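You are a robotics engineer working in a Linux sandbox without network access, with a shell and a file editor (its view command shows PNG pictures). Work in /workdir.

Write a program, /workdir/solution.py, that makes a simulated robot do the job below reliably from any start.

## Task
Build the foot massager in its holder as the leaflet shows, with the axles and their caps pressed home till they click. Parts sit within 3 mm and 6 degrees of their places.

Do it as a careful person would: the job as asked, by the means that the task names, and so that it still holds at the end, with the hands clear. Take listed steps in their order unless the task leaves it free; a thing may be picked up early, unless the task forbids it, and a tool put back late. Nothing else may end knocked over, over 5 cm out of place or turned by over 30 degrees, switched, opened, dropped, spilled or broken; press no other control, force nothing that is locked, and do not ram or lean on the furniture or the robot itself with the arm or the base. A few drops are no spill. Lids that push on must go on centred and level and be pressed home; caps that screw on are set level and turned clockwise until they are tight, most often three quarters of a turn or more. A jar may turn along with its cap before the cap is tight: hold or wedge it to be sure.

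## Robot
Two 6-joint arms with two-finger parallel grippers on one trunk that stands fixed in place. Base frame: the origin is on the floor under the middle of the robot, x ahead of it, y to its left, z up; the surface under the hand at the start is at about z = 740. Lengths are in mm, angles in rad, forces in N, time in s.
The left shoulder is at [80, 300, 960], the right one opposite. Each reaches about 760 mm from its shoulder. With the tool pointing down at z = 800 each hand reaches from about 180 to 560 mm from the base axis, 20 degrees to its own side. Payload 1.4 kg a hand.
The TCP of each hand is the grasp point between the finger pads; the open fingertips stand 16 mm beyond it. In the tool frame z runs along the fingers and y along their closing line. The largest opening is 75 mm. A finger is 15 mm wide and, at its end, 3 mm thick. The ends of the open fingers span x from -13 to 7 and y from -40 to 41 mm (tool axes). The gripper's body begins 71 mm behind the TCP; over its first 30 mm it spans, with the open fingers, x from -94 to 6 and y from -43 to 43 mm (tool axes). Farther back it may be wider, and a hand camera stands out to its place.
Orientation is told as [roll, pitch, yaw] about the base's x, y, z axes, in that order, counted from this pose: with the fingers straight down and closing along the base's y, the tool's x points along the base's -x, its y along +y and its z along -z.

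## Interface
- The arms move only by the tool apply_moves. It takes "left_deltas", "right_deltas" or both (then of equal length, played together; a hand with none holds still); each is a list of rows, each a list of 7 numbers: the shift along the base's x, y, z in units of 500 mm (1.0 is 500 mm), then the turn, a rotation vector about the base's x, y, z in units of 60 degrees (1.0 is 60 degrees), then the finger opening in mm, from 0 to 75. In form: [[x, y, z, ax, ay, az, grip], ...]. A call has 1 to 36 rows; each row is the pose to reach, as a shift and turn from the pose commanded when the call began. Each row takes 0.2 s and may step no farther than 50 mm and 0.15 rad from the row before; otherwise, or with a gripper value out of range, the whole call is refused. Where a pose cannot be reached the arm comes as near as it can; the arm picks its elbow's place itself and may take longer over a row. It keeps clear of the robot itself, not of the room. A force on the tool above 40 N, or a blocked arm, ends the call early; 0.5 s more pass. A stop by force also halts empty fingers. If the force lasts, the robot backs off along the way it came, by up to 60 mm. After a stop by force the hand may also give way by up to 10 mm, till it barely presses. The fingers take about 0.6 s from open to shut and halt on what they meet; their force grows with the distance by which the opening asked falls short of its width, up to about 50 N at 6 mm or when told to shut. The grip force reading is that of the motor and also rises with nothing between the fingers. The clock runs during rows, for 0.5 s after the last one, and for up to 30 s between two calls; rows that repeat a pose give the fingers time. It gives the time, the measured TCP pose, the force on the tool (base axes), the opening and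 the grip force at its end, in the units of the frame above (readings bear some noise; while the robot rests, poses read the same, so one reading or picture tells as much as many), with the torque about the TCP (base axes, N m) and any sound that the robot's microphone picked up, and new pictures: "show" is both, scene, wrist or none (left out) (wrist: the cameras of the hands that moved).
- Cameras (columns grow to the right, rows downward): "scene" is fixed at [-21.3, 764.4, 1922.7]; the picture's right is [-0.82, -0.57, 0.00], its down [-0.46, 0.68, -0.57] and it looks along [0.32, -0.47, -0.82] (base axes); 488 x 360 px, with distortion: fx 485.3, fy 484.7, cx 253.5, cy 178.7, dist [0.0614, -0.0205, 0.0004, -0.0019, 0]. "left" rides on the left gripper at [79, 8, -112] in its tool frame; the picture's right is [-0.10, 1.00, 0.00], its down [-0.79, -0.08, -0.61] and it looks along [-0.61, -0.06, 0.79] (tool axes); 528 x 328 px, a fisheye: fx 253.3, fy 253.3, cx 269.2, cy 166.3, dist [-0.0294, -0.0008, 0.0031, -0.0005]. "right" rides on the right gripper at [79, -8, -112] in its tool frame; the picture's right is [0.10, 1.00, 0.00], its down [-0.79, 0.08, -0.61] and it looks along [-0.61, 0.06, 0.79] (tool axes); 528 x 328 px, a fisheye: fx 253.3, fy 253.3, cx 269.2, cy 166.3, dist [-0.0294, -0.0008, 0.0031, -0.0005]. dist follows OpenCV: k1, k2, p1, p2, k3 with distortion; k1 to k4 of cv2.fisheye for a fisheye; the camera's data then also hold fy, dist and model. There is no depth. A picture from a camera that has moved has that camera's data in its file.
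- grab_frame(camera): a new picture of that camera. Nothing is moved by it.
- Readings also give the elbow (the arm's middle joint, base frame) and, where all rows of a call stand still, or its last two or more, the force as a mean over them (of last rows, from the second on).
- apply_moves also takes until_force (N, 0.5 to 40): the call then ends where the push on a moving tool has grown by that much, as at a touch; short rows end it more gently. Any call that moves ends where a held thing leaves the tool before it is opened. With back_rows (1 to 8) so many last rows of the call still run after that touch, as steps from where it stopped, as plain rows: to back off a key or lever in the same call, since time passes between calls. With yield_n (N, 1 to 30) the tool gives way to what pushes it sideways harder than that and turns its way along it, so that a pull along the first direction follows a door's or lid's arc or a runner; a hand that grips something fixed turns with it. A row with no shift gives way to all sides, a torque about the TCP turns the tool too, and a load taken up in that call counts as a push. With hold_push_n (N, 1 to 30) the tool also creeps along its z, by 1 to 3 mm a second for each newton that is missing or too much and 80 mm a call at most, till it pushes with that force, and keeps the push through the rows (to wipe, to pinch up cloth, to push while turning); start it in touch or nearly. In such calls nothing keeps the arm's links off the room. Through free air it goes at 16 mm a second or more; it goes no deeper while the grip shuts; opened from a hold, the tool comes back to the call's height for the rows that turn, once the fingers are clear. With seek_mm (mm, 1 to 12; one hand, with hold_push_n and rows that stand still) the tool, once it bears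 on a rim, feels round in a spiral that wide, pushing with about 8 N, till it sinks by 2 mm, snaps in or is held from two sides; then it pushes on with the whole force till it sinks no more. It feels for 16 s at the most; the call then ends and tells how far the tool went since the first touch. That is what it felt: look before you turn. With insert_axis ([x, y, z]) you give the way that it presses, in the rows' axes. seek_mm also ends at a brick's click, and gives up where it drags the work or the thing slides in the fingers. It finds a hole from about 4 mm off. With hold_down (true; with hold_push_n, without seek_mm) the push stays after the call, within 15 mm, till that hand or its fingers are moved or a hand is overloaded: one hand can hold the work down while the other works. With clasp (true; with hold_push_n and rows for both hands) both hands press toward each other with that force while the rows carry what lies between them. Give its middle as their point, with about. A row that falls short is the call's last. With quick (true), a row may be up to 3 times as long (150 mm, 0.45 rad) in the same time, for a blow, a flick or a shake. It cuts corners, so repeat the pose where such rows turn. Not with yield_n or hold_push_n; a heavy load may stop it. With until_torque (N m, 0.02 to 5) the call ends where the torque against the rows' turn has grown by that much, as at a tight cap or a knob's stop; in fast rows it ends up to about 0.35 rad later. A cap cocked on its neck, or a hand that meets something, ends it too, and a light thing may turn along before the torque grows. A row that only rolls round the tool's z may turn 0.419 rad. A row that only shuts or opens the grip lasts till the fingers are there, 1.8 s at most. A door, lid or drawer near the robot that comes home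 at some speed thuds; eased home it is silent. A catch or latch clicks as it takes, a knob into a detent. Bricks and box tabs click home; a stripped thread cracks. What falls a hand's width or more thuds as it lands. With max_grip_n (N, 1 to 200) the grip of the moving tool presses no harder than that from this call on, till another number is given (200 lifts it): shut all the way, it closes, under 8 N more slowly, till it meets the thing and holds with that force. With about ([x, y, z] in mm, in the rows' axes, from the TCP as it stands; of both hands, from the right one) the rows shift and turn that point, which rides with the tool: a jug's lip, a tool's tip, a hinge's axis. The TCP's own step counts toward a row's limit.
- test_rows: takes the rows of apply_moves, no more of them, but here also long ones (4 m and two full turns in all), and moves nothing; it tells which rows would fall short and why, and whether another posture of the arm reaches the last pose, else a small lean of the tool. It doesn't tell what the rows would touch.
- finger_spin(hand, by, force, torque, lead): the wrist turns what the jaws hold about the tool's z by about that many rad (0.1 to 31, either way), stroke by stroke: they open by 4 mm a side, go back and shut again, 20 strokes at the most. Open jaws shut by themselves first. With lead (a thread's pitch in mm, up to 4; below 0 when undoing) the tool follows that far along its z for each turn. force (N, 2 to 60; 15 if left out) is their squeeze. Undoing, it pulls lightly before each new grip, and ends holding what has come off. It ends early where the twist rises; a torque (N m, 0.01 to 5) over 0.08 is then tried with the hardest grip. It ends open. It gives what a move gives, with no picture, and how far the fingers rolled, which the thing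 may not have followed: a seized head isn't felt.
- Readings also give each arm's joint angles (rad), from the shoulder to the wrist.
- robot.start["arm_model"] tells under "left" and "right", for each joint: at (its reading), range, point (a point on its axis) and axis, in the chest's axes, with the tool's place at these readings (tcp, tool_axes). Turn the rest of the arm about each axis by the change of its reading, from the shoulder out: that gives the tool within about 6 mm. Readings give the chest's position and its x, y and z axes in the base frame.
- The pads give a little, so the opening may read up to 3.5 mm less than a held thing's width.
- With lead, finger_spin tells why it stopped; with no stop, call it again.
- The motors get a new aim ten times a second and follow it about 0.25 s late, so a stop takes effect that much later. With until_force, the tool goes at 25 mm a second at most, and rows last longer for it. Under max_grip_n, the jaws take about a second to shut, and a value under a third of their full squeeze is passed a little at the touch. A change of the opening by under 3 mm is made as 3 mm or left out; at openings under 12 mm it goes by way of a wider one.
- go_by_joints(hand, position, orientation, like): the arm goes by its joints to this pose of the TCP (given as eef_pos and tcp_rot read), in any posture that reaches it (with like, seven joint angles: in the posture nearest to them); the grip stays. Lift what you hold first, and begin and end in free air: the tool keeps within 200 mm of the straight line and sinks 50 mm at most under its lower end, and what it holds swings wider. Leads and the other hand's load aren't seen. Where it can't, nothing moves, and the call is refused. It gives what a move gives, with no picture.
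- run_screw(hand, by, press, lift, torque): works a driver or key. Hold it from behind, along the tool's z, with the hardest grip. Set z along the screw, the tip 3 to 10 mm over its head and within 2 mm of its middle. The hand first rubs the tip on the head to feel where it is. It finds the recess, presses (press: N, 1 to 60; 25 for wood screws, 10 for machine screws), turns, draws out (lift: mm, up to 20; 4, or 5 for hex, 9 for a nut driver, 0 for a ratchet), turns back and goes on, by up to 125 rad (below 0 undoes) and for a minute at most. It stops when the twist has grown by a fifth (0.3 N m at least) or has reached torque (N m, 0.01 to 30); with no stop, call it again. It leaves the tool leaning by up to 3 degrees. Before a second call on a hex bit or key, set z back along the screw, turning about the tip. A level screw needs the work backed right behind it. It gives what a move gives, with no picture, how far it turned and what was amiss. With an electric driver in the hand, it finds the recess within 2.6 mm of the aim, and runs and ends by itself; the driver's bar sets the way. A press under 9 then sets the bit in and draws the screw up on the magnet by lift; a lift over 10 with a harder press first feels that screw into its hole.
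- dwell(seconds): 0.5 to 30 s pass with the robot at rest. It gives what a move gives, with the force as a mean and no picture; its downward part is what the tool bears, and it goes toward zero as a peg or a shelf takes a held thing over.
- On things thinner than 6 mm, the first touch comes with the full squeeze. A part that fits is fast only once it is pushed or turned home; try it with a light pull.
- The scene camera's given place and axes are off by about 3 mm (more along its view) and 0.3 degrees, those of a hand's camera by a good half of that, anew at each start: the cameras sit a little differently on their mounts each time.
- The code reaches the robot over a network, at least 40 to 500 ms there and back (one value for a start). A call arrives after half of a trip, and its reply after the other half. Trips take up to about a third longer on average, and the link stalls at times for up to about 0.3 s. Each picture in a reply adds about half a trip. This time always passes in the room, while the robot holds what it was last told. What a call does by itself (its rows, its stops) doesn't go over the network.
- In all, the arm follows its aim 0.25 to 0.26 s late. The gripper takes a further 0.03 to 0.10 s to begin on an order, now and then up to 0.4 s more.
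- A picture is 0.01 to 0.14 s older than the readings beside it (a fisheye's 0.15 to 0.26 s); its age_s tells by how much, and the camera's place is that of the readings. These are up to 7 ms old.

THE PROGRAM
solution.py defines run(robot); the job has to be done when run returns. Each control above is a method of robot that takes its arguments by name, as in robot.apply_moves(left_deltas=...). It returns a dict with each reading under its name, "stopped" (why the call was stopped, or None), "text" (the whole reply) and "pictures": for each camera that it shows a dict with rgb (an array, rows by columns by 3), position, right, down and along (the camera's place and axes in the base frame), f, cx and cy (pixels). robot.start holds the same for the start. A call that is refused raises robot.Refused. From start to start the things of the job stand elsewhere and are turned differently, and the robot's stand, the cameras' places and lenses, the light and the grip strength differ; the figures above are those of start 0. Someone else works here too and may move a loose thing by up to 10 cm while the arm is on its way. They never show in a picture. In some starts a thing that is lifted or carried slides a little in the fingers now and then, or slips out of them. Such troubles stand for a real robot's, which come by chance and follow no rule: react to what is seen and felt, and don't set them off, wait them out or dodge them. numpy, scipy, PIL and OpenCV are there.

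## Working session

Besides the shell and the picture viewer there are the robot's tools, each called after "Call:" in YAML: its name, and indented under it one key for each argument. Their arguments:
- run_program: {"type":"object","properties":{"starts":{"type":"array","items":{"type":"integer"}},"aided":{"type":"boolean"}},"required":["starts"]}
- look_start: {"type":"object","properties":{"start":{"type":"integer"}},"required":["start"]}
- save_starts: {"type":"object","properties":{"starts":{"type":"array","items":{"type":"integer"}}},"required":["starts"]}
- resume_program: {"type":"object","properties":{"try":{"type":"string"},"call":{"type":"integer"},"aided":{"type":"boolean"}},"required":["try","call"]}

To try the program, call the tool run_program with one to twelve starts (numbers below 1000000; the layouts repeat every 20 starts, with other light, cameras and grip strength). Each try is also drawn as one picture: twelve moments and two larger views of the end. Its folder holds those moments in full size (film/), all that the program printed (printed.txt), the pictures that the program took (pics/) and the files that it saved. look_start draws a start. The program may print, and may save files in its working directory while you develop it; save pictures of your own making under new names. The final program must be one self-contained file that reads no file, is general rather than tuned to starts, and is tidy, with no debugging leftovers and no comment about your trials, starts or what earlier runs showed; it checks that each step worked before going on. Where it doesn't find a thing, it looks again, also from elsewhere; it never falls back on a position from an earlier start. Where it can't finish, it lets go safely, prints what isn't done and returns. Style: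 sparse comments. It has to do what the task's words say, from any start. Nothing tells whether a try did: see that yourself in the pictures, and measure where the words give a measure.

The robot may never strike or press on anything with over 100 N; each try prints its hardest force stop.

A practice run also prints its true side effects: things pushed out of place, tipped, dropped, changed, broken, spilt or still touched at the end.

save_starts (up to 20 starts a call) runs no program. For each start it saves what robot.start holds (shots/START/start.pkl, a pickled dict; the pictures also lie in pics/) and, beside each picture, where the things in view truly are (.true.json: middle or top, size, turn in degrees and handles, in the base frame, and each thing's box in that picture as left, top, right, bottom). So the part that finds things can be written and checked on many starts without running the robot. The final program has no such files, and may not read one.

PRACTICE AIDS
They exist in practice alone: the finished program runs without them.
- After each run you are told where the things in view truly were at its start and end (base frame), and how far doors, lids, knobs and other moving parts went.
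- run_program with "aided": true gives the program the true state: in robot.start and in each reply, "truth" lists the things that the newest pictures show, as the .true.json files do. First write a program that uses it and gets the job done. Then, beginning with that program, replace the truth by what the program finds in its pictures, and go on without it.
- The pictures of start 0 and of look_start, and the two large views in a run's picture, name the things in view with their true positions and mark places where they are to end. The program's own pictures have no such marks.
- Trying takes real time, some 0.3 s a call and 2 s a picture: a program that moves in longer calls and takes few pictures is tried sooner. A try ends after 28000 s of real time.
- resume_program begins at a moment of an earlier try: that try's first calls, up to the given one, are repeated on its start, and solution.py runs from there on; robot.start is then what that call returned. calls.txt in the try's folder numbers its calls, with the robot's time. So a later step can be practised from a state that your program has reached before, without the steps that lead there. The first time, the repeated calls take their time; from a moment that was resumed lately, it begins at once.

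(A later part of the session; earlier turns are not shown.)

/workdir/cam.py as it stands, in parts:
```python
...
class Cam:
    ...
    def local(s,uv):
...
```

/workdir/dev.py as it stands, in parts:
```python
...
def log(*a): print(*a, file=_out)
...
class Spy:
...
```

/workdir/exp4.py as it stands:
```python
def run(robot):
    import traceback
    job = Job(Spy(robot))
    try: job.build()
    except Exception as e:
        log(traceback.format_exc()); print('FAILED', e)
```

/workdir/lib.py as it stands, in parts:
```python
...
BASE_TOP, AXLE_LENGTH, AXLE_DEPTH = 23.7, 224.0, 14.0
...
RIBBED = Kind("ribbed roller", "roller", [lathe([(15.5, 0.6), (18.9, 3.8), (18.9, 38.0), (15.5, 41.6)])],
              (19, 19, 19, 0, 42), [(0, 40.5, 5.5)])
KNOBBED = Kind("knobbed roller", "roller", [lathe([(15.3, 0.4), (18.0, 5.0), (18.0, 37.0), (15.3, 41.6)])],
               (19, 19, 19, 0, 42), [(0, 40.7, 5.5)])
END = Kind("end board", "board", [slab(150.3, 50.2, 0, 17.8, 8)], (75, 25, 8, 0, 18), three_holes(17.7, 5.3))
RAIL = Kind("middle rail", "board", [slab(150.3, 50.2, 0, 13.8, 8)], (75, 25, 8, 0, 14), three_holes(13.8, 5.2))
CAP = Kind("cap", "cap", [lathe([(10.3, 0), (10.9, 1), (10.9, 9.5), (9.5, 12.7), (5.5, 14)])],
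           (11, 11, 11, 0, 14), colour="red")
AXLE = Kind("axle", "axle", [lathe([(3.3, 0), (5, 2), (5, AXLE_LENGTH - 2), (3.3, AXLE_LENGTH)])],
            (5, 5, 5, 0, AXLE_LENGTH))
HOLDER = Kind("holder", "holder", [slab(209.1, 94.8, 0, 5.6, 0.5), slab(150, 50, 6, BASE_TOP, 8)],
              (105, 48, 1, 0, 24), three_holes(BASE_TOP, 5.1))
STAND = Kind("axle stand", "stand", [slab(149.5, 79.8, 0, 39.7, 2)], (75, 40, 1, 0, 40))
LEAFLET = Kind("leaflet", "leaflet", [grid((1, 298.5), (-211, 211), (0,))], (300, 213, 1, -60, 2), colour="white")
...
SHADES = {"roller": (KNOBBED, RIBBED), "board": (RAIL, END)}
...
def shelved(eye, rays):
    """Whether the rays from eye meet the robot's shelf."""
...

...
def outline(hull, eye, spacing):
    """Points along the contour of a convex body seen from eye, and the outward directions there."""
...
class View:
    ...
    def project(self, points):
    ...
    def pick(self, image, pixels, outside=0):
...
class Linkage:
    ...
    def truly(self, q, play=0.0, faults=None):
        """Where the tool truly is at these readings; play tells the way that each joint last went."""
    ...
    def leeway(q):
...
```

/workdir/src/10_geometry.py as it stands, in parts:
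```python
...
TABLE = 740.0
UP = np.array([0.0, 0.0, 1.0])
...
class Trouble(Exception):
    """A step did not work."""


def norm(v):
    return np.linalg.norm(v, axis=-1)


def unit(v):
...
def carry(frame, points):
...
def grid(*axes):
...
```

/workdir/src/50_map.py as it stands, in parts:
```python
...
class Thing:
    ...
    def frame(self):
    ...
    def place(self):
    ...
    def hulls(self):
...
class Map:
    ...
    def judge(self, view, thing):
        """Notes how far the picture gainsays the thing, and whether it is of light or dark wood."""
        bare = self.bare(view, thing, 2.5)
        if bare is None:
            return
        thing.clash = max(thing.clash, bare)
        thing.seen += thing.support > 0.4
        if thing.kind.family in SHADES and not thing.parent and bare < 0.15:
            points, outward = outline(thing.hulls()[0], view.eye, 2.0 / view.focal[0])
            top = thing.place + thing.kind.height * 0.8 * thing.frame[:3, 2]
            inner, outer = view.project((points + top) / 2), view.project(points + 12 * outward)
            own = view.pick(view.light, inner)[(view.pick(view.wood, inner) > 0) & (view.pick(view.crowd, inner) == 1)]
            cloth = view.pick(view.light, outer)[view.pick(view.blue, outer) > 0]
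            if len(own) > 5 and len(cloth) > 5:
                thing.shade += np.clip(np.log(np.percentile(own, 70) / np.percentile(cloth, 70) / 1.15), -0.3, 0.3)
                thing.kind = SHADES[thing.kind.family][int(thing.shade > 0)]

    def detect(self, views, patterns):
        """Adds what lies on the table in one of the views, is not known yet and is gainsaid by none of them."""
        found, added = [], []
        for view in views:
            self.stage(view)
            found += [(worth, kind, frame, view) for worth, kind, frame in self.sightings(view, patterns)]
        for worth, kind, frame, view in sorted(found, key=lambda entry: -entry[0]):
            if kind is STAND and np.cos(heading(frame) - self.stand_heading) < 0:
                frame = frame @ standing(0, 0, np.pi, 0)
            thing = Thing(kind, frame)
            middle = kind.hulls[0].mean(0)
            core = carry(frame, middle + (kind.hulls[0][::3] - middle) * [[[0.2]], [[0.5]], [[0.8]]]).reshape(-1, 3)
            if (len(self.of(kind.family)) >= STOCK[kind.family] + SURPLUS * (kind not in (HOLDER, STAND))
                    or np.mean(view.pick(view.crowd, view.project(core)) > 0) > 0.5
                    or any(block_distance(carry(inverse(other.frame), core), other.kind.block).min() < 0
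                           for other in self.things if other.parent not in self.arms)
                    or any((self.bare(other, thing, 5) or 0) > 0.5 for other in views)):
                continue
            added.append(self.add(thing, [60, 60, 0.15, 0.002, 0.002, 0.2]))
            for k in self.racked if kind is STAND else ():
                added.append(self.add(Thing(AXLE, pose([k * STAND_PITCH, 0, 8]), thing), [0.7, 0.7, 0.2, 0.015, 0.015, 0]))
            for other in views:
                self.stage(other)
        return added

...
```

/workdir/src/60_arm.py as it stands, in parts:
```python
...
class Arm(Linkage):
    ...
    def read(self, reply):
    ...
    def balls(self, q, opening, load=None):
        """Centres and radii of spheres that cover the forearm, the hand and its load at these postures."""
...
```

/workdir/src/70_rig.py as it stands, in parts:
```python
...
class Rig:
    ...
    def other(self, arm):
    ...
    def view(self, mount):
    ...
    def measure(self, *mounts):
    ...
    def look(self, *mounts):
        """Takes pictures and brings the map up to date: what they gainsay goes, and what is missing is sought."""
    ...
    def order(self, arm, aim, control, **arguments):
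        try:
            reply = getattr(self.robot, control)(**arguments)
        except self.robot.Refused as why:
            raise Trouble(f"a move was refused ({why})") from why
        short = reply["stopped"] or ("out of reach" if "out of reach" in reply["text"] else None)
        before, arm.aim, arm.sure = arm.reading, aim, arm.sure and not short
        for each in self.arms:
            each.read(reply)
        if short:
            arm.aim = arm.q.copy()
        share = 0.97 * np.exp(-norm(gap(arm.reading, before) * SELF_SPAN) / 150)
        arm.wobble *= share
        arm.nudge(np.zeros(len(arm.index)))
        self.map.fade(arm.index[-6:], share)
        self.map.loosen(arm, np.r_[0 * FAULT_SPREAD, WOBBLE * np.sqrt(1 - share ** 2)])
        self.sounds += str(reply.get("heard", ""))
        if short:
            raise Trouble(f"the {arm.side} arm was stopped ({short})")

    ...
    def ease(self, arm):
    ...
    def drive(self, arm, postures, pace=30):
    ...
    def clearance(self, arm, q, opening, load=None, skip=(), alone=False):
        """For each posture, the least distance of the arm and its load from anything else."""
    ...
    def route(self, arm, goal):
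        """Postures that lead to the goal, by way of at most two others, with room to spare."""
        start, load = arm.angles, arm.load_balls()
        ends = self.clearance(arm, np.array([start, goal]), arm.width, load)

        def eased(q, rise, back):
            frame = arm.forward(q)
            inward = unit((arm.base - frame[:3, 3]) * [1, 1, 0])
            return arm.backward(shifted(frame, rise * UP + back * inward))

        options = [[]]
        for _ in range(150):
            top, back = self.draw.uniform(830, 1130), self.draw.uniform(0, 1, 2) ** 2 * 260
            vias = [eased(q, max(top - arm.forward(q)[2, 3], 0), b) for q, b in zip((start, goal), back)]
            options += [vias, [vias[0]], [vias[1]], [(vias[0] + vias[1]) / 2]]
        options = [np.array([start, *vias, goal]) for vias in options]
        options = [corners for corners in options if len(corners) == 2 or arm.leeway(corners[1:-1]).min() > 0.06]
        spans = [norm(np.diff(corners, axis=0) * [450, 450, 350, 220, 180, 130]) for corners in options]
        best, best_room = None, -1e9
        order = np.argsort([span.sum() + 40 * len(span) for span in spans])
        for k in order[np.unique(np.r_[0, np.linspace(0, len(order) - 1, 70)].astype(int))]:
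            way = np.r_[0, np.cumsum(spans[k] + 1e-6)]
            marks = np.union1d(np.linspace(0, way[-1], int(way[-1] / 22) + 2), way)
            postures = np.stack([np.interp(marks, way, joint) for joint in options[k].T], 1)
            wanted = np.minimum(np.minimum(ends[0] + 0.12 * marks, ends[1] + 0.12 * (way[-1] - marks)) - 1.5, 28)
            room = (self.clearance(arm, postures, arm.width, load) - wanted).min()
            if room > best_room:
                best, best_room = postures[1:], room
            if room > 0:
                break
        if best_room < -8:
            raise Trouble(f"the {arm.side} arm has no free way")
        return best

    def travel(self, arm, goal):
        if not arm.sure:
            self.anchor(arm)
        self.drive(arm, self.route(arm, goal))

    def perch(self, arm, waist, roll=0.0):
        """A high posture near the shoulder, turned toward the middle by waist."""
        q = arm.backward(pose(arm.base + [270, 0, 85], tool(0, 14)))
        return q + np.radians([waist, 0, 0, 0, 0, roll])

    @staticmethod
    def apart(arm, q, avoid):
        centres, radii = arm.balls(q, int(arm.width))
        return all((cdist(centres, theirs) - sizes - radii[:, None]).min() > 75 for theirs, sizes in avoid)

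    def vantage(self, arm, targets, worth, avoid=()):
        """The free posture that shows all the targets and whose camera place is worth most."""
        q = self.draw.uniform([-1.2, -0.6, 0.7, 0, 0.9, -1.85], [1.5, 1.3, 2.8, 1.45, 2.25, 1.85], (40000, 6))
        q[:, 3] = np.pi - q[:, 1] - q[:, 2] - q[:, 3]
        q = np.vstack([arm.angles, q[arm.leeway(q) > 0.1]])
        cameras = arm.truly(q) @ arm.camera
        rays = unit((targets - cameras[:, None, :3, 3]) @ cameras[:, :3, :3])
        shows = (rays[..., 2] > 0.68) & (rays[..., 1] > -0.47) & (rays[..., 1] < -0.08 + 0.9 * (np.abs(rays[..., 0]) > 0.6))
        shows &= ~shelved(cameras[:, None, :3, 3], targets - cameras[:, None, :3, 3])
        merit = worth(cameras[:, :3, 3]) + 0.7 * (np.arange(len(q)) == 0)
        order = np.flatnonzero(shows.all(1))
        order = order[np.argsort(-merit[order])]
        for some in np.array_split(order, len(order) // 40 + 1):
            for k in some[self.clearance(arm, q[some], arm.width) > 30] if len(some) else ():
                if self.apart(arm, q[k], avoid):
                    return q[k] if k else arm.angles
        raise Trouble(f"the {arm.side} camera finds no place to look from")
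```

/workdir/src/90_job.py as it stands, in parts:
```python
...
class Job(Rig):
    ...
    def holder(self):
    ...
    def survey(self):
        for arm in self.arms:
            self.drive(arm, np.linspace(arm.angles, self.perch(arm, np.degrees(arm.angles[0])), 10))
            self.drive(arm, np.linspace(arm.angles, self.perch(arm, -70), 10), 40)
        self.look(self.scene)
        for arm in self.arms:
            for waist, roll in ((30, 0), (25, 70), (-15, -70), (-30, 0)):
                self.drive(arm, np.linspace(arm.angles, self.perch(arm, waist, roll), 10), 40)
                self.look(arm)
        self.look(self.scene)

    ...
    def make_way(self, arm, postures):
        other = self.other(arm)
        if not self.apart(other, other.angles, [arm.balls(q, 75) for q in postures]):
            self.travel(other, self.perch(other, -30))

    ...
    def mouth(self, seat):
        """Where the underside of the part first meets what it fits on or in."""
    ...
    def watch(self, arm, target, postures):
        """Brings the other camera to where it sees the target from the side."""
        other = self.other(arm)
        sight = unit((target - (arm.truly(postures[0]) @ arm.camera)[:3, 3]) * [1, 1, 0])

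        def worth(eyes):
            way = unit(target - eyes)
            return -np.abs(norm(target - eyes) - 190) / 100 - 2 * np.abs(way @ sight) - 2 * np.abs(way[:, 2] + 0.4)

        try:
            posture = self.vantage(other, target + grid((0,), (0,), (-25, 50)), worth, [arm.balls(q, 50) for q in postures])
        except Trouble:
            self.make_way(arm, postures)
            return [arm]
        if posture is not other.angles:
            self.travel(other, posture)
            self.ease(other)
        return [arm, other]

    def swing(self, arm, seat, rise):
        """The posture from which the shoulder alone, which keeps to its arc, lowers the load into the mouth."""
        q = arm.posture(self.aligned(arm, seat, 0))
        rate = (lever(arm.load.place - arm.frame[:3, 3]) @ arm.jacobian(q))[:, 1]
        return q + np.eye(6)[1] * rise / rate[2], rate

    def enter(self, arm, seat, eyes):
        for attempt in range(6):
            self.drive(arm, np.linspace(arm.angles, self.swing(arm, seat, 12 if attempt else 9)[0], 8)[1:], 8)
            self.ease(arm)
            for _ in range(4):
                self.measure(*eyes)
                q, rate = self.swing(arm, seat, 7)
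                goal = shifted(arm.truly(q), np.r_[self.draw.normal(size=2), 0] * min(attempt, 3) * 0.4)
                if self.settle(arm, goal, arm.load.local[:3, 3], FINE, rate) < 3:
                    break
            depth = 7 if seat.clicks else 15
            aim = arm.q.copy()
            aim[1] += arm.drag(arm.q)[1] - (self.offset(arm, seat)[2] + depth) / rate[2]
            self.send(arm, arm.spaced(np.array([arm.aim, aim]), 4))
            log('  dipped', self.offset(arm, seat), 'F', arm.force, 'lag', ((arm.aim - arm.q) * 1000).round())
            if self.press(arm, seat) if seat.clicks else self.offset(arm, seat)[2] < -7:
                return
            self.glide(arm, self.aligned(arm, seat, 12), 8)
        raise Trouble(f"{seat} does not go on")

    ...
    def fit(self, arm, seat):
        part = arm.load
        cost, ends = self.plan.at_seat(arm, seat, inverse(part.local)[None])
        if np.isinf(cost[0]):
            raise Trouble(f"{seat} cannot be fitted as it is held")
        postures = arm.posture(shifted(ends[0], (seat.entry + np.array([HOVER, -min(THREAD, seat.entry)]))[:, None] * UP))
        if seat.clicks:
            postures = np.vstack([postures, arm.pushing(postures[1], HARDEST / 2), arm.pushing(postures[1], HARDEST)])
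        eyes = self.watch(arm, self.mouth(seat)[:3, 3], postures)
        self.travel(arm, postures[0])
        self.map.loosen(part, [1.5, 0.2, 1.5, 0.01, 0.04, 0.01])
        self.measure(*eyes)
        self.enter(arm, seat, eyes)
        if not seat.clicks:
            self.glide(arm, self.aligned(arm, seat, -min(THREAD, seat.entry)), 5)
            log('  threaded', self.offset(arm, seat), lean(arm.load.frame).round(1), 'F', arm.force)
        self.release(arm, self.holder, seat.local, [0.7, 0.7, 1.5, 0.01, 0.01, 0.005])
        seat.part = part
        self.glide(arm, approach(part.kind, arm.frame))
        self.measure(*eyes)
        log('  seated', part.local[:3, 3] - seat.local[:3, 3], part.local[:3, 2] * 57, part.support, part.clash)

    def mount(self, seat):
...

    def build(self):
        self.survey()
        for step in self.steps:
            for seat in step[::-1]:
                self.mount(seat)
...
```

View /workdir/v/a.png

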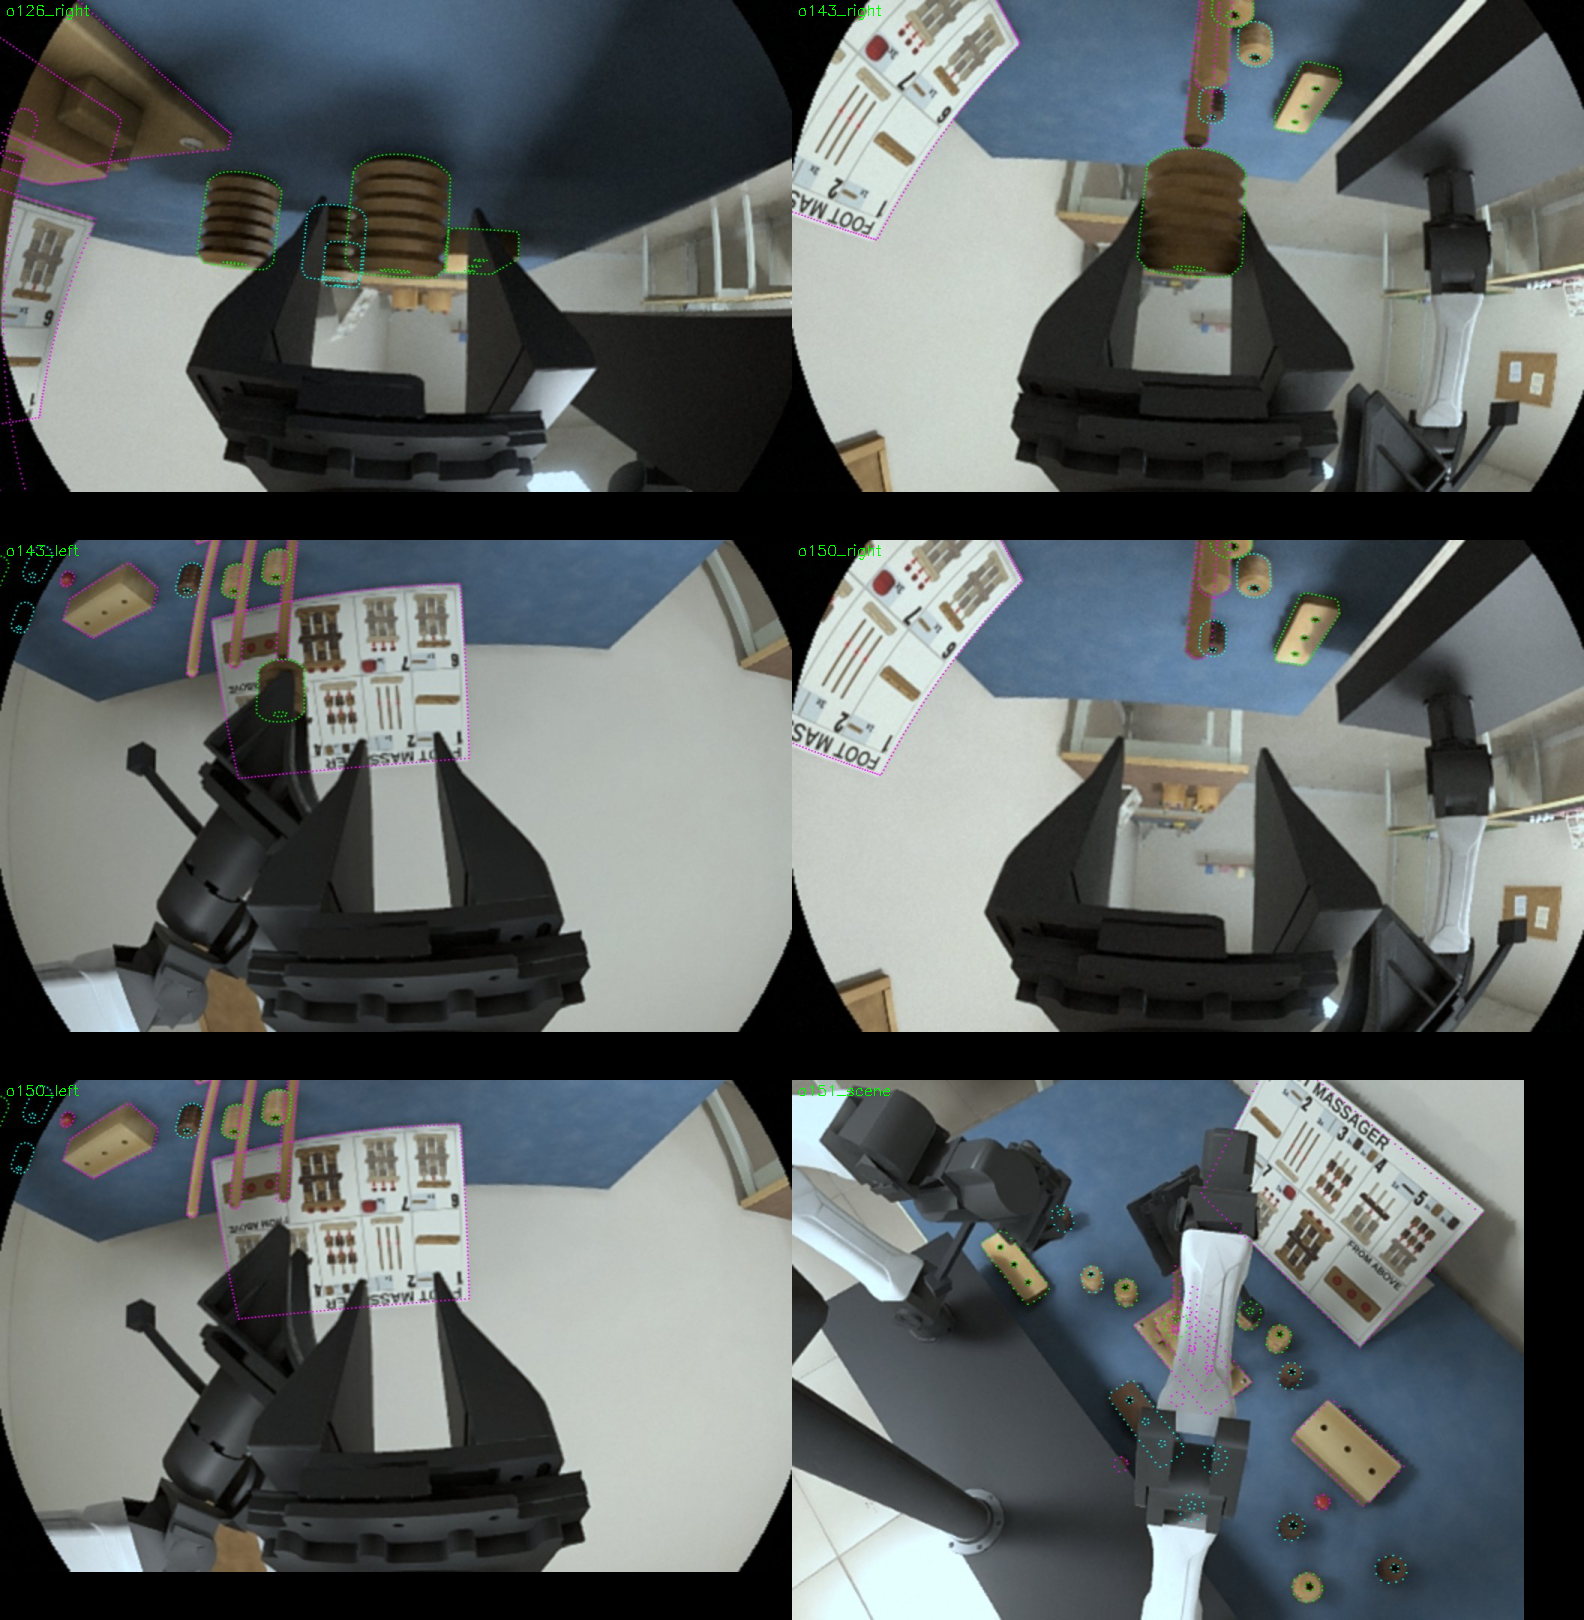

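```bash
cd /workdir; python3 - <<'EOF'
s=open('/workdir/src/50_map.py').read()
a=s.index('        if thing.kind.family in SHADES and not thing.parent'); b=s.index('    def detect(')
s=s[:a]+'''        if thing.kind.family in SHADES and not thing.parent and bare < 0.15 and unit(view.eye - thing.place)[2] > 0.6:
            points, outward = outline(thing.hulls()[0], view.eye, 2.0 / view.focal[0])
            top = thing.hulls()[0].mean(0)
            top[2] = 2 * top[2] - TABLE
            face = top + (points - top) * [0.55, 0.55, 0]
            inner, outer = view.project(face), view.project(points + 12 * outward)
            clear = (view.pick(view.blue | ~view.valid, inner, 1) == 0) & (view.pick(view.robot, inner) == 0)
            own = view.pick(view.light, inner)[clear & (view.pick(view.crowd, inner) == 1)]
            cloth = view.pick(view.light, outer)[view.pick(view.blue, outer) > 0]
            if len(own) > 5 and len(cloth) > 5:
                vote = np.log(np.percentile(own, 60) / np.percentile(cloth, 70) / 1.3)
                thing.votes = getattr(thing, 'votes', []) + [round(vote, 2)]
                thing.shade += np.clip(vote, -0.3, 0.3)
                thing.kind = SHADES[thing.kind.family][int(thing.shade > 0)]

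'''+s[b:]
open('/workdir/src/50_map.py','w').write(s)

s=open('/workdir/src/70_rig.py').read()
s=s.replace('''        if short:
            arm.aim = arm.q.copy()
''','''        if short:
            arm.aim, arm.sure = arm.q.copy(), "commanded pose is now the measured" in reply["text"]
''').replace("before, arm.aim, arm.sure = arm.reading, aim, arm.sure and not short","before, arm.aim = arm.reading, aim")
s=s.replace('''            raise Trouble(f"the {arm.side} arm has no free way")''','''            raise Blocked(f"the {arm.side} arm has no free way")''')
s=s.replace('''            options += [vias, [vias[0]], [vias[1]], [(vias[0] + vias[1]) / 2]]
''','''            perch = self.perch(arm, np.degrees(self.draw.normal((start[0] + goal[0]) / 2, 0.3)), np.degrees(goal[5] / 2))
            options += [vias, [vias[0]], [vias[1]], [(vias[0] + vias[1]) / 2], [vias[0], perch, vias[1]]]
''').replace("by way of at most two others","by way of at most three others").replace("np.linspace(0, len(order) - 1, 70)","np.linspace(0, len(order) - 1, 90)")
a=s.index('    def travel('); b=s.index('    def perch(')
s=s[:a]+'''    def travel(self, arm, goal):
        """Moves the arm to a posture; the other one makes way if it has to."""
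        try:
            postures = self.route(arm, goal)
        except Blocked:
            self.park(self.other(arm))
            postures = self.route(arm, goal)
        self.drive(arm, postures)

    def park(self, arm):
        try:
            self.drive(arm, self.route(arm, self.perch(arm, -25)))
        except Blocked:
            for each in (self.other(arm), arm):
                self.drive(each, self.route(each, self.perch(each, -25)))

'''+s[b:]
a=s.index('    def vantage(')
s=s[:a]+'''    def observe(self, arm, targets, worth, avoid=()):
        """Takes the camera to the free place of most worth that shows all the targets, if there is one."""
        q = self.draw.uniform([-1.2, -0.6, 0.7, 0, 0.9, -1.85], [1.5, 1.3, 2.8, 1.45, 2.25, 1.85], (40000, 6))
        q[:, 3] = np.pi - q[:, 1] - q[:, 2] - q[:, 3]
        q = np.vstack([arm.angles, q[arm.leeway(q) > 0.1]])
        cameras = arm.truly(q) @ arm.camera
        eyes = cameras[:, None, :3, 3]
        rays = unit((targets - eyes) @ cameras[:, :3, :3])
        shows = (rays[..., 2] > 0.64) & (rays[..., 1] > -0.5) & ((rays[..., 1] < -0.06) | (np.abs(rays[..., 0]) > 0.6))
        merit = worth(eyes[:, 0]) + 0.7 * (np.arange(len(q)) == 0)
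        order = np.flatnonzero((shows & ~shelved(eyes, targets - eyes)).all(1))
        order = order[np.argsort(-merit[order])][:600]
        free = (k for k in order if self.apart(arm, q[k], avoid) and self.clearance(arm, q[k:k + 1], arm.width)[0] > 25)
        for k in itertools.islice(free, 4):
            try:
                if k:
                    self.drive(arm, self.route(arm, q[k]))
                    self.ease(arm)
                return True
            except Blocked:
                pass
        return False
'''
open('/workdir/src/70_rig.py','w').write(s)

s=open('/workdir/src/10_geometry.py').read()
s=s.replace('''    """A step did not work."""
''','''    """A step did not work."""


class Blocked(Trouble):
    """An arm finds no free way."""
''')
open('/workdir/src/10_geometry.py','w').write(s)

s=open('/workdir/src/90_job.py').read()
s=s.replace("self.travel(other, self.perch(other, -30))","self.park(other)")
a=s.index('        try:\n            posture = self.vantage'); b=s.index('    def swing(')
s=s[:a]+'''        if self.observe(other, target + grid((0,), (0,), (-30, 40)), worth, [arm.balls(q, 50) for q in postures]):
            return [arm, other]
        self.make_way(arm, postures)
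        return [arm]

'''+s[b:]
s=s.replace('''        eyes = self.watch(arm, self.mouth(seat)[:3, 3], postures)
        self.travel(arm, postures[0])
''','''        self.make_way(arm, postures[:1])
        self.travel(arm, postures[0])
        eyes = self.watch(arm, self.mouth(seat)[:3, 3], postures)
''')
s=s.replace('''        self.measure(*eyes)
        log('  seated', part.local[:3, 3] - seat.local[:3, 3], part.local[:3, 2] * 57, part.support, part.clash)
''','')
a=s.index('    def build(')
s=s[:a]+'''    def inspect(self, step):
        """Looks at the parts of a step from the front."""
        middle = carry(self.holder.frame, (BASE_TOP + max(step[0].height, 0) + step[0].kind.height / 2) * UP)
        front = self.holder.frame[:3, 1] * -np.sign(self.holder.frame[0, 1])
        targets = middle + grid((0,), (-65, 65), (-20, 30))

        def worth(eyes):
            way = unit(eyes - middle)
            return -np.abs(norm(eyes - middle) - 220) / 100 + 3 * way @ front - 2 * np.abs(way[:, 2] - 0.3)

        arm = self.arms[int(middle[1] < 0)]
        self.park(self.other(arm))
        if self.observe(arm, targets, worth):
            self.measure(arm)
        for seat in step:
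            part = seat.part
            log('  seated', part.local[:3, 3] - seat.local[:3, 3], part.local[:3, 2] * 57, round(part.support, 2), part.clash)

    def build(self):
        if not self.map.things:
            self.survey()
        for step in self.steps:
            if not all(seat.part for seat in step):
                for seat in step[::-1]:
                    self.mount(seat)
                self.inspect(step)
        for arm in self.arms:
            self.park(arm)
'''
s=s.replace("            self.look(self.scene)\n            t0","            checkpoint(self)\n            self.look(self.scene)\n            t0")
open('/workdir/src/90_job.py','w').write(s)

d=open('/workdir/dev.py').read()
d+='''
T0 = time.time()
KINDS = dict(RIBBED=RIBBED, KNOBBED=KNOBBED, END=END, RAIL=RAIL, CAP=CAP, AXLE=AXLE, HOLDER=HOLDER, STAND=STAND, LEAFLET=LEAFLET)
class _P(pickle.Pickler):
    def persistent_id(s, o):
        if isinstance(o, Kind): return [k for k, v in KINDS.items() if v is o][0]
        if isinstance(o, Spy): return 'robot'
        if isinstance(o, type) and globals().get(o.__name__) is o: return 'class ' + o.__name__
def checkpoint(job):
    log('CHECKPOINT', job.robot.n, 'clock', job.robot.last['clock'], 'wall %.0f cpu %.0f' % (time.time() - T0, time.process_time()))
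    def enc(o):
        if isinstance(o, Kind): return ('kind', [k for k, v in KINDS.items() if v is o][0])
        if isinstance(o, Spy): return ('robot',)
        if type(o).__name__ in ('Job', 'Map', 'Arm', 'Thing', 'Seat', 'Planner'):
            if id(o) not in table: table[id(o)] = None; table[id(o)] = (type(o).__name__, {k: enc(v) for k, v in vars(o).items()})
            return ('obj', id(o))
        if isinstance(o, list): return ('list', [enc(v) for v in o])
        return ('raw', o)
    table = {}; root = enc(job)
    pickle.dump((root, table, job.robot.n), open('state%04d.pkl' % job.robot.n, 'wb'))
def restore(path, robot):
    root, table, n = pickle.load(open(path, 'rb'))
    objs = {k: object.__new__(globals()[c]) for k, (c, _) in table.items()}
    def dec(e): return KINDS[e[1]] if e[0] == 'kind' else robot if e[0] == 'robot' else objs[e[1]] if e[0] == 'obj' else [dec(v) for v in e[1]] if e[0] == 'list' else e[1]
    for k, (c, v) in table.items(): vars(objs[k]).update({a: dec(b) for a, b in v.items()})
    if robot: robot.n = n
    return dec(root)
'''
a=d.index('class _P('); b=d.index('def checkpoint')
d=d[:a]+d[b:]
open('/workdir/dev.py','w').write(d)
open('/workdir/exp4.py','w').write('''def run(robot):
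    import traceback
    job = Job(Spy(robot))
    try: job.build()
    except Exception as e:
        log(traceback.format_exc()); print('FAILED', e)
    for t in job.map.things:
        if hasattr(t, 'votes'): log('votes', t.kind.name, t.place.round(), [float(v) for v in t.votes])
    log('END wall %.0f cpu %.0f' % (time.time() - T0, time.process_time()))
''')
EOF
python3 build.py dev.py exp4.py
```

```text
1619 lines
```

Call:
run_program:
  starts: [2,0]

```text
start 2: the program ran to its end; ended at 818 s after 498 calls; force stops 0; side effects: fm roller5 is still touched; picture: runs/017_start2/film.png
truly, at the start (base frame, mm): ribbed roller middle [277.0, 190.0, 761.0], turned 111.0 degrees; knobbed roller middle [214.0, -158.0, 761.0], turned -95.0 degrees; ribbed roller middle [509.0, -26.0, 761.0], turned -156.0 degrees; knobbed roller middle [317.0, -273.0, 761.0], turned -161.0 degrees; ribbed roller middle [323.0, 265.0, 761.0], turned -100.0 degrees; knobbed roller middle [291.0, -122.0, 761.0], turned -23.0 degrees; middle rail middle [242.0, -3.0, 747.0], turned -91.0 degrees; knobbed roller middle [393.0, -406.0, 761.0], turned -62.0 degrees; ribbed roller middle [498.0, 39.0, 761.0], turned -167.0 degrees; knobbed roller middle [480.0, -89.0, 761.0], turned -10.0 degrees; ribbed roller middle [278.0, -350.0, 761.0], turned -133.0 degrees; knobbed roller middle [353.0, 404.0, 761.0], turned 93.0 degrees; ribbed roller middle [355.0, 207.0, 761.0], turned -2.0 degrees; end board middle [230.0, 378.0, 749.0], turned -90.0 degrees; wooden axle middle [462.0, -192.0, 860.0], turned -85.0 degrees; wooden axle middle [466.0, -240.0, 860.0], turned -85.0 degrees
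truly, at the end (base frame, mm): ribbed roller middle [379.0, 95.0, 785.0], turned 114.0 degrees; knobbed roller middle [214.0, -158.0, 761.0], turned -95.0 degrees; ribbed roller middle [380.0, 4.0, 785.0], turned -161.0 degrees; knobbed roller middle [379.0, 3.0, 827.0], turned -155.0 degrees; ribbed roller middle [380.0, 94.0, 993.0], turned -92.0 degrees; knobbed roller middle [379.0, 49.0, 785.0], turned -26.0 degrees; middle rail middle [380.0, 49.0, 855.0], turned -91.0 degrees; knobbed roller middle [380.0, 94.0, 883.0], turned 122.0 degrees; ribbed roller middle [380.0, 49.0, 827.0], turned -165.0 degrees; knobbed roller middle [380.0, 94.0, 827.0], turned 75.0 degrees; ribbed roller middle [278.0, -350.0, 761.0], turned -133.0 degrees; knobbed roller middle [378.0, 3.0, 883.0], turned 54.0 degrees; ribbed roller middle [379.0, 49.0, 883.0], turned 7.0 degrees; end board middle [230.0, 378.0, 749.0], turned -90.0 degrees; wooden axle middle [380.0, 95.0, 862.0], turned -103.0 degrees; wooden axle middle [379.0, 49.0, 862.0], turned 54.0 degrees
FAILED a move was refused (row 2 steps farther than a row can; nothing moved)

start 0: the program ran to its end; ended at 448 s after 255 calls; force stops 0; side effects: fm roller7 is still touched; picture: runs/017_start0/film.png
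truly, at the start (base frame, mm): ribbed roller middle [486.0, 264.0, 761.0], turned -11.0 degrees; knobbed roller middle [502.0, 104.0, 761.0], turned -90.0 degrees; ribbed roller middle [476.0, 340.0, 761.0], turned -34.0 degrees; knobbed roller middle [539.0, -27.0, 761.0], turned 24.0 degrees; ribbed roller middle [400.0, 318.0, 761.0], turned -130.0 degrees; knobbed roller middle [559.0, 263.0, 761.0], turned 91.0 degrees; middle rail middle [312.0, 171.0, 747.0], turned 74.0 degrees; knobbed roller middle [468.0, -54.0, 761.0], turned 85.0 degrees; ribbed roller middle [502.0, 477.0, 761.0], turned -17.0 degrees; knobbed roller middle [243.0, -188.0, 761.0], turned 52.0 degrees; ribbed roller middle [307.0, -154.0, 761.0], turned 75.0 degrees; knobbed roller middle [520.0, 183.0, 761.0], turned 90.0 degrees; ribbed roller middle [544.0, 363.0, 761.0], turned -7.0 degrees; end board middle [329.0, 449.0, 749.0], turned -78.0 degrees; wooden axle middle [394.0, -167.0, 860.0], turned -82.0 degrees; wooden axle middle [401.0, -215.0, 860.0], turned -82.0 degrees
truly, at the end (base frame, mm): ribbed roller middle [486.0, 264.0, 761.0], turned -11.0 degrees; knobbed roller middle [502.0, 104.0, 761.0], turned -90.0 degrees; ribbed roller middle [476.0, 340.0, 761.0], turned -34.0 degrees; knobbed roller middle [429.0, 99.0, 785.0], turned 103.0 degrees; ribbed roller middle [400.0, 318.0, 761.0], turned -130.0 degrees; knobbed roller middle [559.0, 263.0, 761.0], turned 91.0 degrees; middle rail middle [306.0, 240.0, 747.0], turned 74.0 degrees; knobbed roller middle [432.0, 148.0, 993.0], turned 68.0 degrees; ribbed roller middle [430.0, 146.0, 785.0], turned -66.0 degrees; knobbed roller middle [243.0, -188.0, 761.0], turned 52.0 degrees; ribbed roller middle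 [307.0, -154.0, 761.0], turned 75.0 degrees; knobbed roller middle [520.0, 183.0, 761.0], turned 90.0 degrees; ribbed roller middle [430.0, 54.0, 785.0], turned -90.0 degrees; end board middle [329.0, 449.0, 749.0], turned -78.0 degrees; wooden axle middle [431.0, 147.0, 862.0], turned -75.0 degrees; wooden axle middle [430.0, 53.0, 862.0], turned 38.0 degrees
FAILED a move was refused (row 2 steps farther than a row can; nothing moved)
```

```bash
cd /workdir && ls && wc -l src/*.py && cat dev.py exp4.py build.py
```

```text
an1.py
an2.py
an3.py
an4.py
an5.py
an6.py
an6b.py
an7.py
an8.py
an9.py
build.py
cam.py
dbg.py
dev.py
exp1.py
exp2.py
exp3.py
exp4.py
exp5.py
exp6.py
fit0.py
hand0.py
kin.py
lib.py
mont.py
pics
probe_base.py
runs
shots
solution.py
src
start0
t1.py
t2.py
t3.py
t4.py
t5.py
t6.py
t7.py
tr.py
v
  109 src/10_geometry.py
   92 src/20_shapes.py
  135 src/30_camera.py
   91 src/40_kinematics.py
  363 src/50_map.py
  121 src/60_arm.py
  232 src/70_rig.py
  134 src/80_plan.py
  227 src/90_job.py
 1504 total
# ---- development aids (never part of the final program)
import pickle, time
np.set_printoptions(precision=2, suppress=True, linewidth=200)
_out = open('log.txt', 'w', buffering=1)
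def log(*a): print(*a, file=_out)
def overlay(M, view, k=2):
    M.stage(view)
    im = cv2.resize(np.clip(view.rgb[..., ::-1], 0, 255).astype(np.uint8), None, fx=k, fy=k, interpolation=cv2.INTER_CUBIC)
    for t in view.things:
        c = (0, 255, 0) if t.kind in (RIBBED, END) else (255, 255, 0) if t.kind in (KNOBBED, RAIL) else (255, 0, 255)
        if t.clash > .15: c = (0, 0, 255)
        for h in t.hulls() + [carry(t.frame, h) for h in t.kind.holes]:
            p = view.project(outline(h, view.eye, 0.005)[0])
            for a in np.rint(((p + .5) * k - .5) * 8).astype(np.int32)[::2]: cv2.circle(im, tuple(map(int, a)), 4, c, -1, cv2.LINE_AA, 3)
    return im
class Spy:
    def __init__(s, robot):
        s.r, s.start, s.Refused, s.n, s.last = robot, robot.start, robot.Refused, 0, robot.start
    def __getattr__(s, name):
        def call(**kw):
            o = getattr(s.r, name)(**kw); s.n += 1
            if name != 'grab_frame': s.last = o
            if 'truth' in o: s.truth = o['truth']
            extra = [l for l in o['text'].split('\n') if l and not l.startswith(('left_', 'right_', 'clock', 'chest', 'left joints', 'right joints'))] if name != 'grab_frame' else []
            extra += [k for k in o if not k.startswith(('left', 'right', 'clock', 'chest', 'text', 'stopped', 'pictures', 'truth', 'heard'))] if name != 'grab_frame' else []
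            if extra or o.get('stopped'): log('   #%d' % s.n, extra)
            return o
        return call
_measure = Rig.measure
def measure(self, *mounts):
    t0 = time.process_time()
    before = [m.frame.copy() for m in mounts]
    views = _measure(self, *mounts)
    for v, b in zip(views, before):
        name = getattr(v.mount, 'side', 'scene')
        cv2.imwrite('o%03d_%s.jpg' % (self.robot.n, name), overlay(self.map, v), [cv2.IMWRITE_JPEG_QUALITY, 85])
        g = gap(v.mount.frame, b); load = getattr(v.mount, 'load', None)
        log('  look #%d %s moved %s %.2fdeg sup %s %s %.1fs' % (self.robot.n, name, g[:3].round(1), np.degrees(norm(g[3:])),
              ''.join('%d' % min(9, t.support * 10) for t in v.things), '' if not load else 'load %s %s %.2f' % (load.local[:3, 3].round(1), (load.local[:3, 2] * 57).round(1), load.support), time.process_time() - t0))
    return views
Rig.measure = measure
_look = Rig.look
def look(self, *mounts, **kw):
    old = set(self.map.things)
    views = _look(self, *mounts, **kw)
    text = ''.join(' +%s%s' % (t.kind.name[:3], t.place[:2].round()) for t in self.map.things if t not in old) + ''.join(' -%s%s' % (t.kind.name[:3], t.place[:2].round()) for t in old if t not in self.map.things)
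    if text: log('  MAP #%d' % self.robot.n, text if len(text) < 200 else len(self.map.things))
    return views
Rig.look = look

_settle = Rig.settle
def settle(self, arm, goal, point, slack, *more):
    n = self.robot.n; miss = lambda: (lever(arm.frame[:3, :3] @ point) @ gap(goal, arm.frame)) * [1, 1, 1, 57, 57, 57]
    m0 = miss(); ok = _settle(self, arm, goal, point, slack, *more)
    log('  settle #%d' % self.robot.n, ok, self.robot.n - n, 'calls', m0.round(1), '->', miss().round(1))
    return ok
Rig.settle = settle

_send = Rig.send
TRACE = []
def send(self, arm, aims, *a, **kw):
    q0, a0 = arm.q.copy(), arm.aim.copy()
    try: return _send(self, arm, aims, *a, **kw)
    finally:
        print(self.robot.n, arm.side, len(aims), 'daim', ((arm.aim - a0) * 1000).round(1), 'dq', ((arm.q - q0) * 1000).round(1), 'lag', ((arm.aim - arm.q) * 1000).round(), 'F', arm.force, 'tau', tau(self, arm), 'q', arm.q, file=_moves)
_moves = open('moves.txt', 'w', buffering=1)
Rig.send = send

def tau(job, arm):
    o = job.robot.last
    return -arm.jacobian(arm.q).T @ np.r_[np.array(o.get(arm.side + '_mean force', o[arm.side + '_force'])) / 1000, o[arm.side + '_moment']]

T0 = time.time()
KINDS = dict(RIBBED=RIBBED, KNOBBED=KNOBBED, END=END, RAIL=RAIL, CAP=CAP, AXLE=AXLE, HOLDER=HOLDER, STAND=STAND, LEAFLET=LEAFLET)
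def checkpoint(job):
    log('CHECKPOINT', job.robot.n, 'clock', job.robot.last['clock'], 'wall %.0f cpu %.0f' % (time.time() - T0, time.process_time()))
    def enc(o):
        if isinstance(o, Kind): return ('kind', [k for k, v in KINDS.items() if v is o][0])
        if isinstance(o, Spy): return ('robot',)
        if type(o).__name__ in ('Job', 'Map', 'Arm', 'Thing', 'Seat', 'Planner'):
            if id(o) not in table: table[id(o)] = None; table[id(o)] = (type(o).__name__, {k: enc(v) for k, v in vars(o).items()})
            return ('obj', id(o))
        if isinstance(o, list): return ('list', [enc(v) for v in o])
        return ('raw', o)
    table = {}; root = enc(job)
    pickle.dump((root, table, job.robot.n), open('state%04d.pkl' % job.robot.n, 'wb'))
def restore(path, robot):
    root, table, n = pickle.load(open(path, 'rb'))
    objs = {k: object.__new__(globals()[c]) for k, (c, _) in table.items()}
    def dec(e): return KINDS[e[1]] if e[0] == 'kind' else robot if e[0] == 'robot' else objs[e[1]] if e[0] == 'obj' else [dec(v) for v in e[1]] if e[0] == 'list' else e[1]
    for k, (c, v) in table.items(): vars(objs[k]).update({a: dec(b) for a, b in v.items()})
    if robot: robot.n = n
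    return dec(root)
def run(robot):
    import traceback
    job = Job(Spy(robot))
    try: job.build()
    except Exception as e:
        log(traceback.format_exc()); print('FAILED', e)
    for t in job.map.things:
        if hasattr(t, 'votes'): log('votes', t.kind.name, t.place.round(), [float(v) for v in t.votes])
    log('END wall %.0f cpu %.0f' % (time.time() - T0, time.process_time()))
import glob,sys
def source(upto='99'):
    return '\n\n\n'.join(open(f).read().strip('\n') for f in sorted(glob.glob('/workdir/src/*.py')) if f.split('/')[-1][:2]<=upto)+'\n'
if __name__=='__main__':
    s=source()
    for extra in sys.argv[1:]: s+='\n\n'+open(extra).read()
    open('/workdir/solution.py','w').write(s)
    compile(s,'solution.py','exec')
    open('/workdir/lib.py','w').write(source())
    print(len(s.split('\n')),'lines')
```

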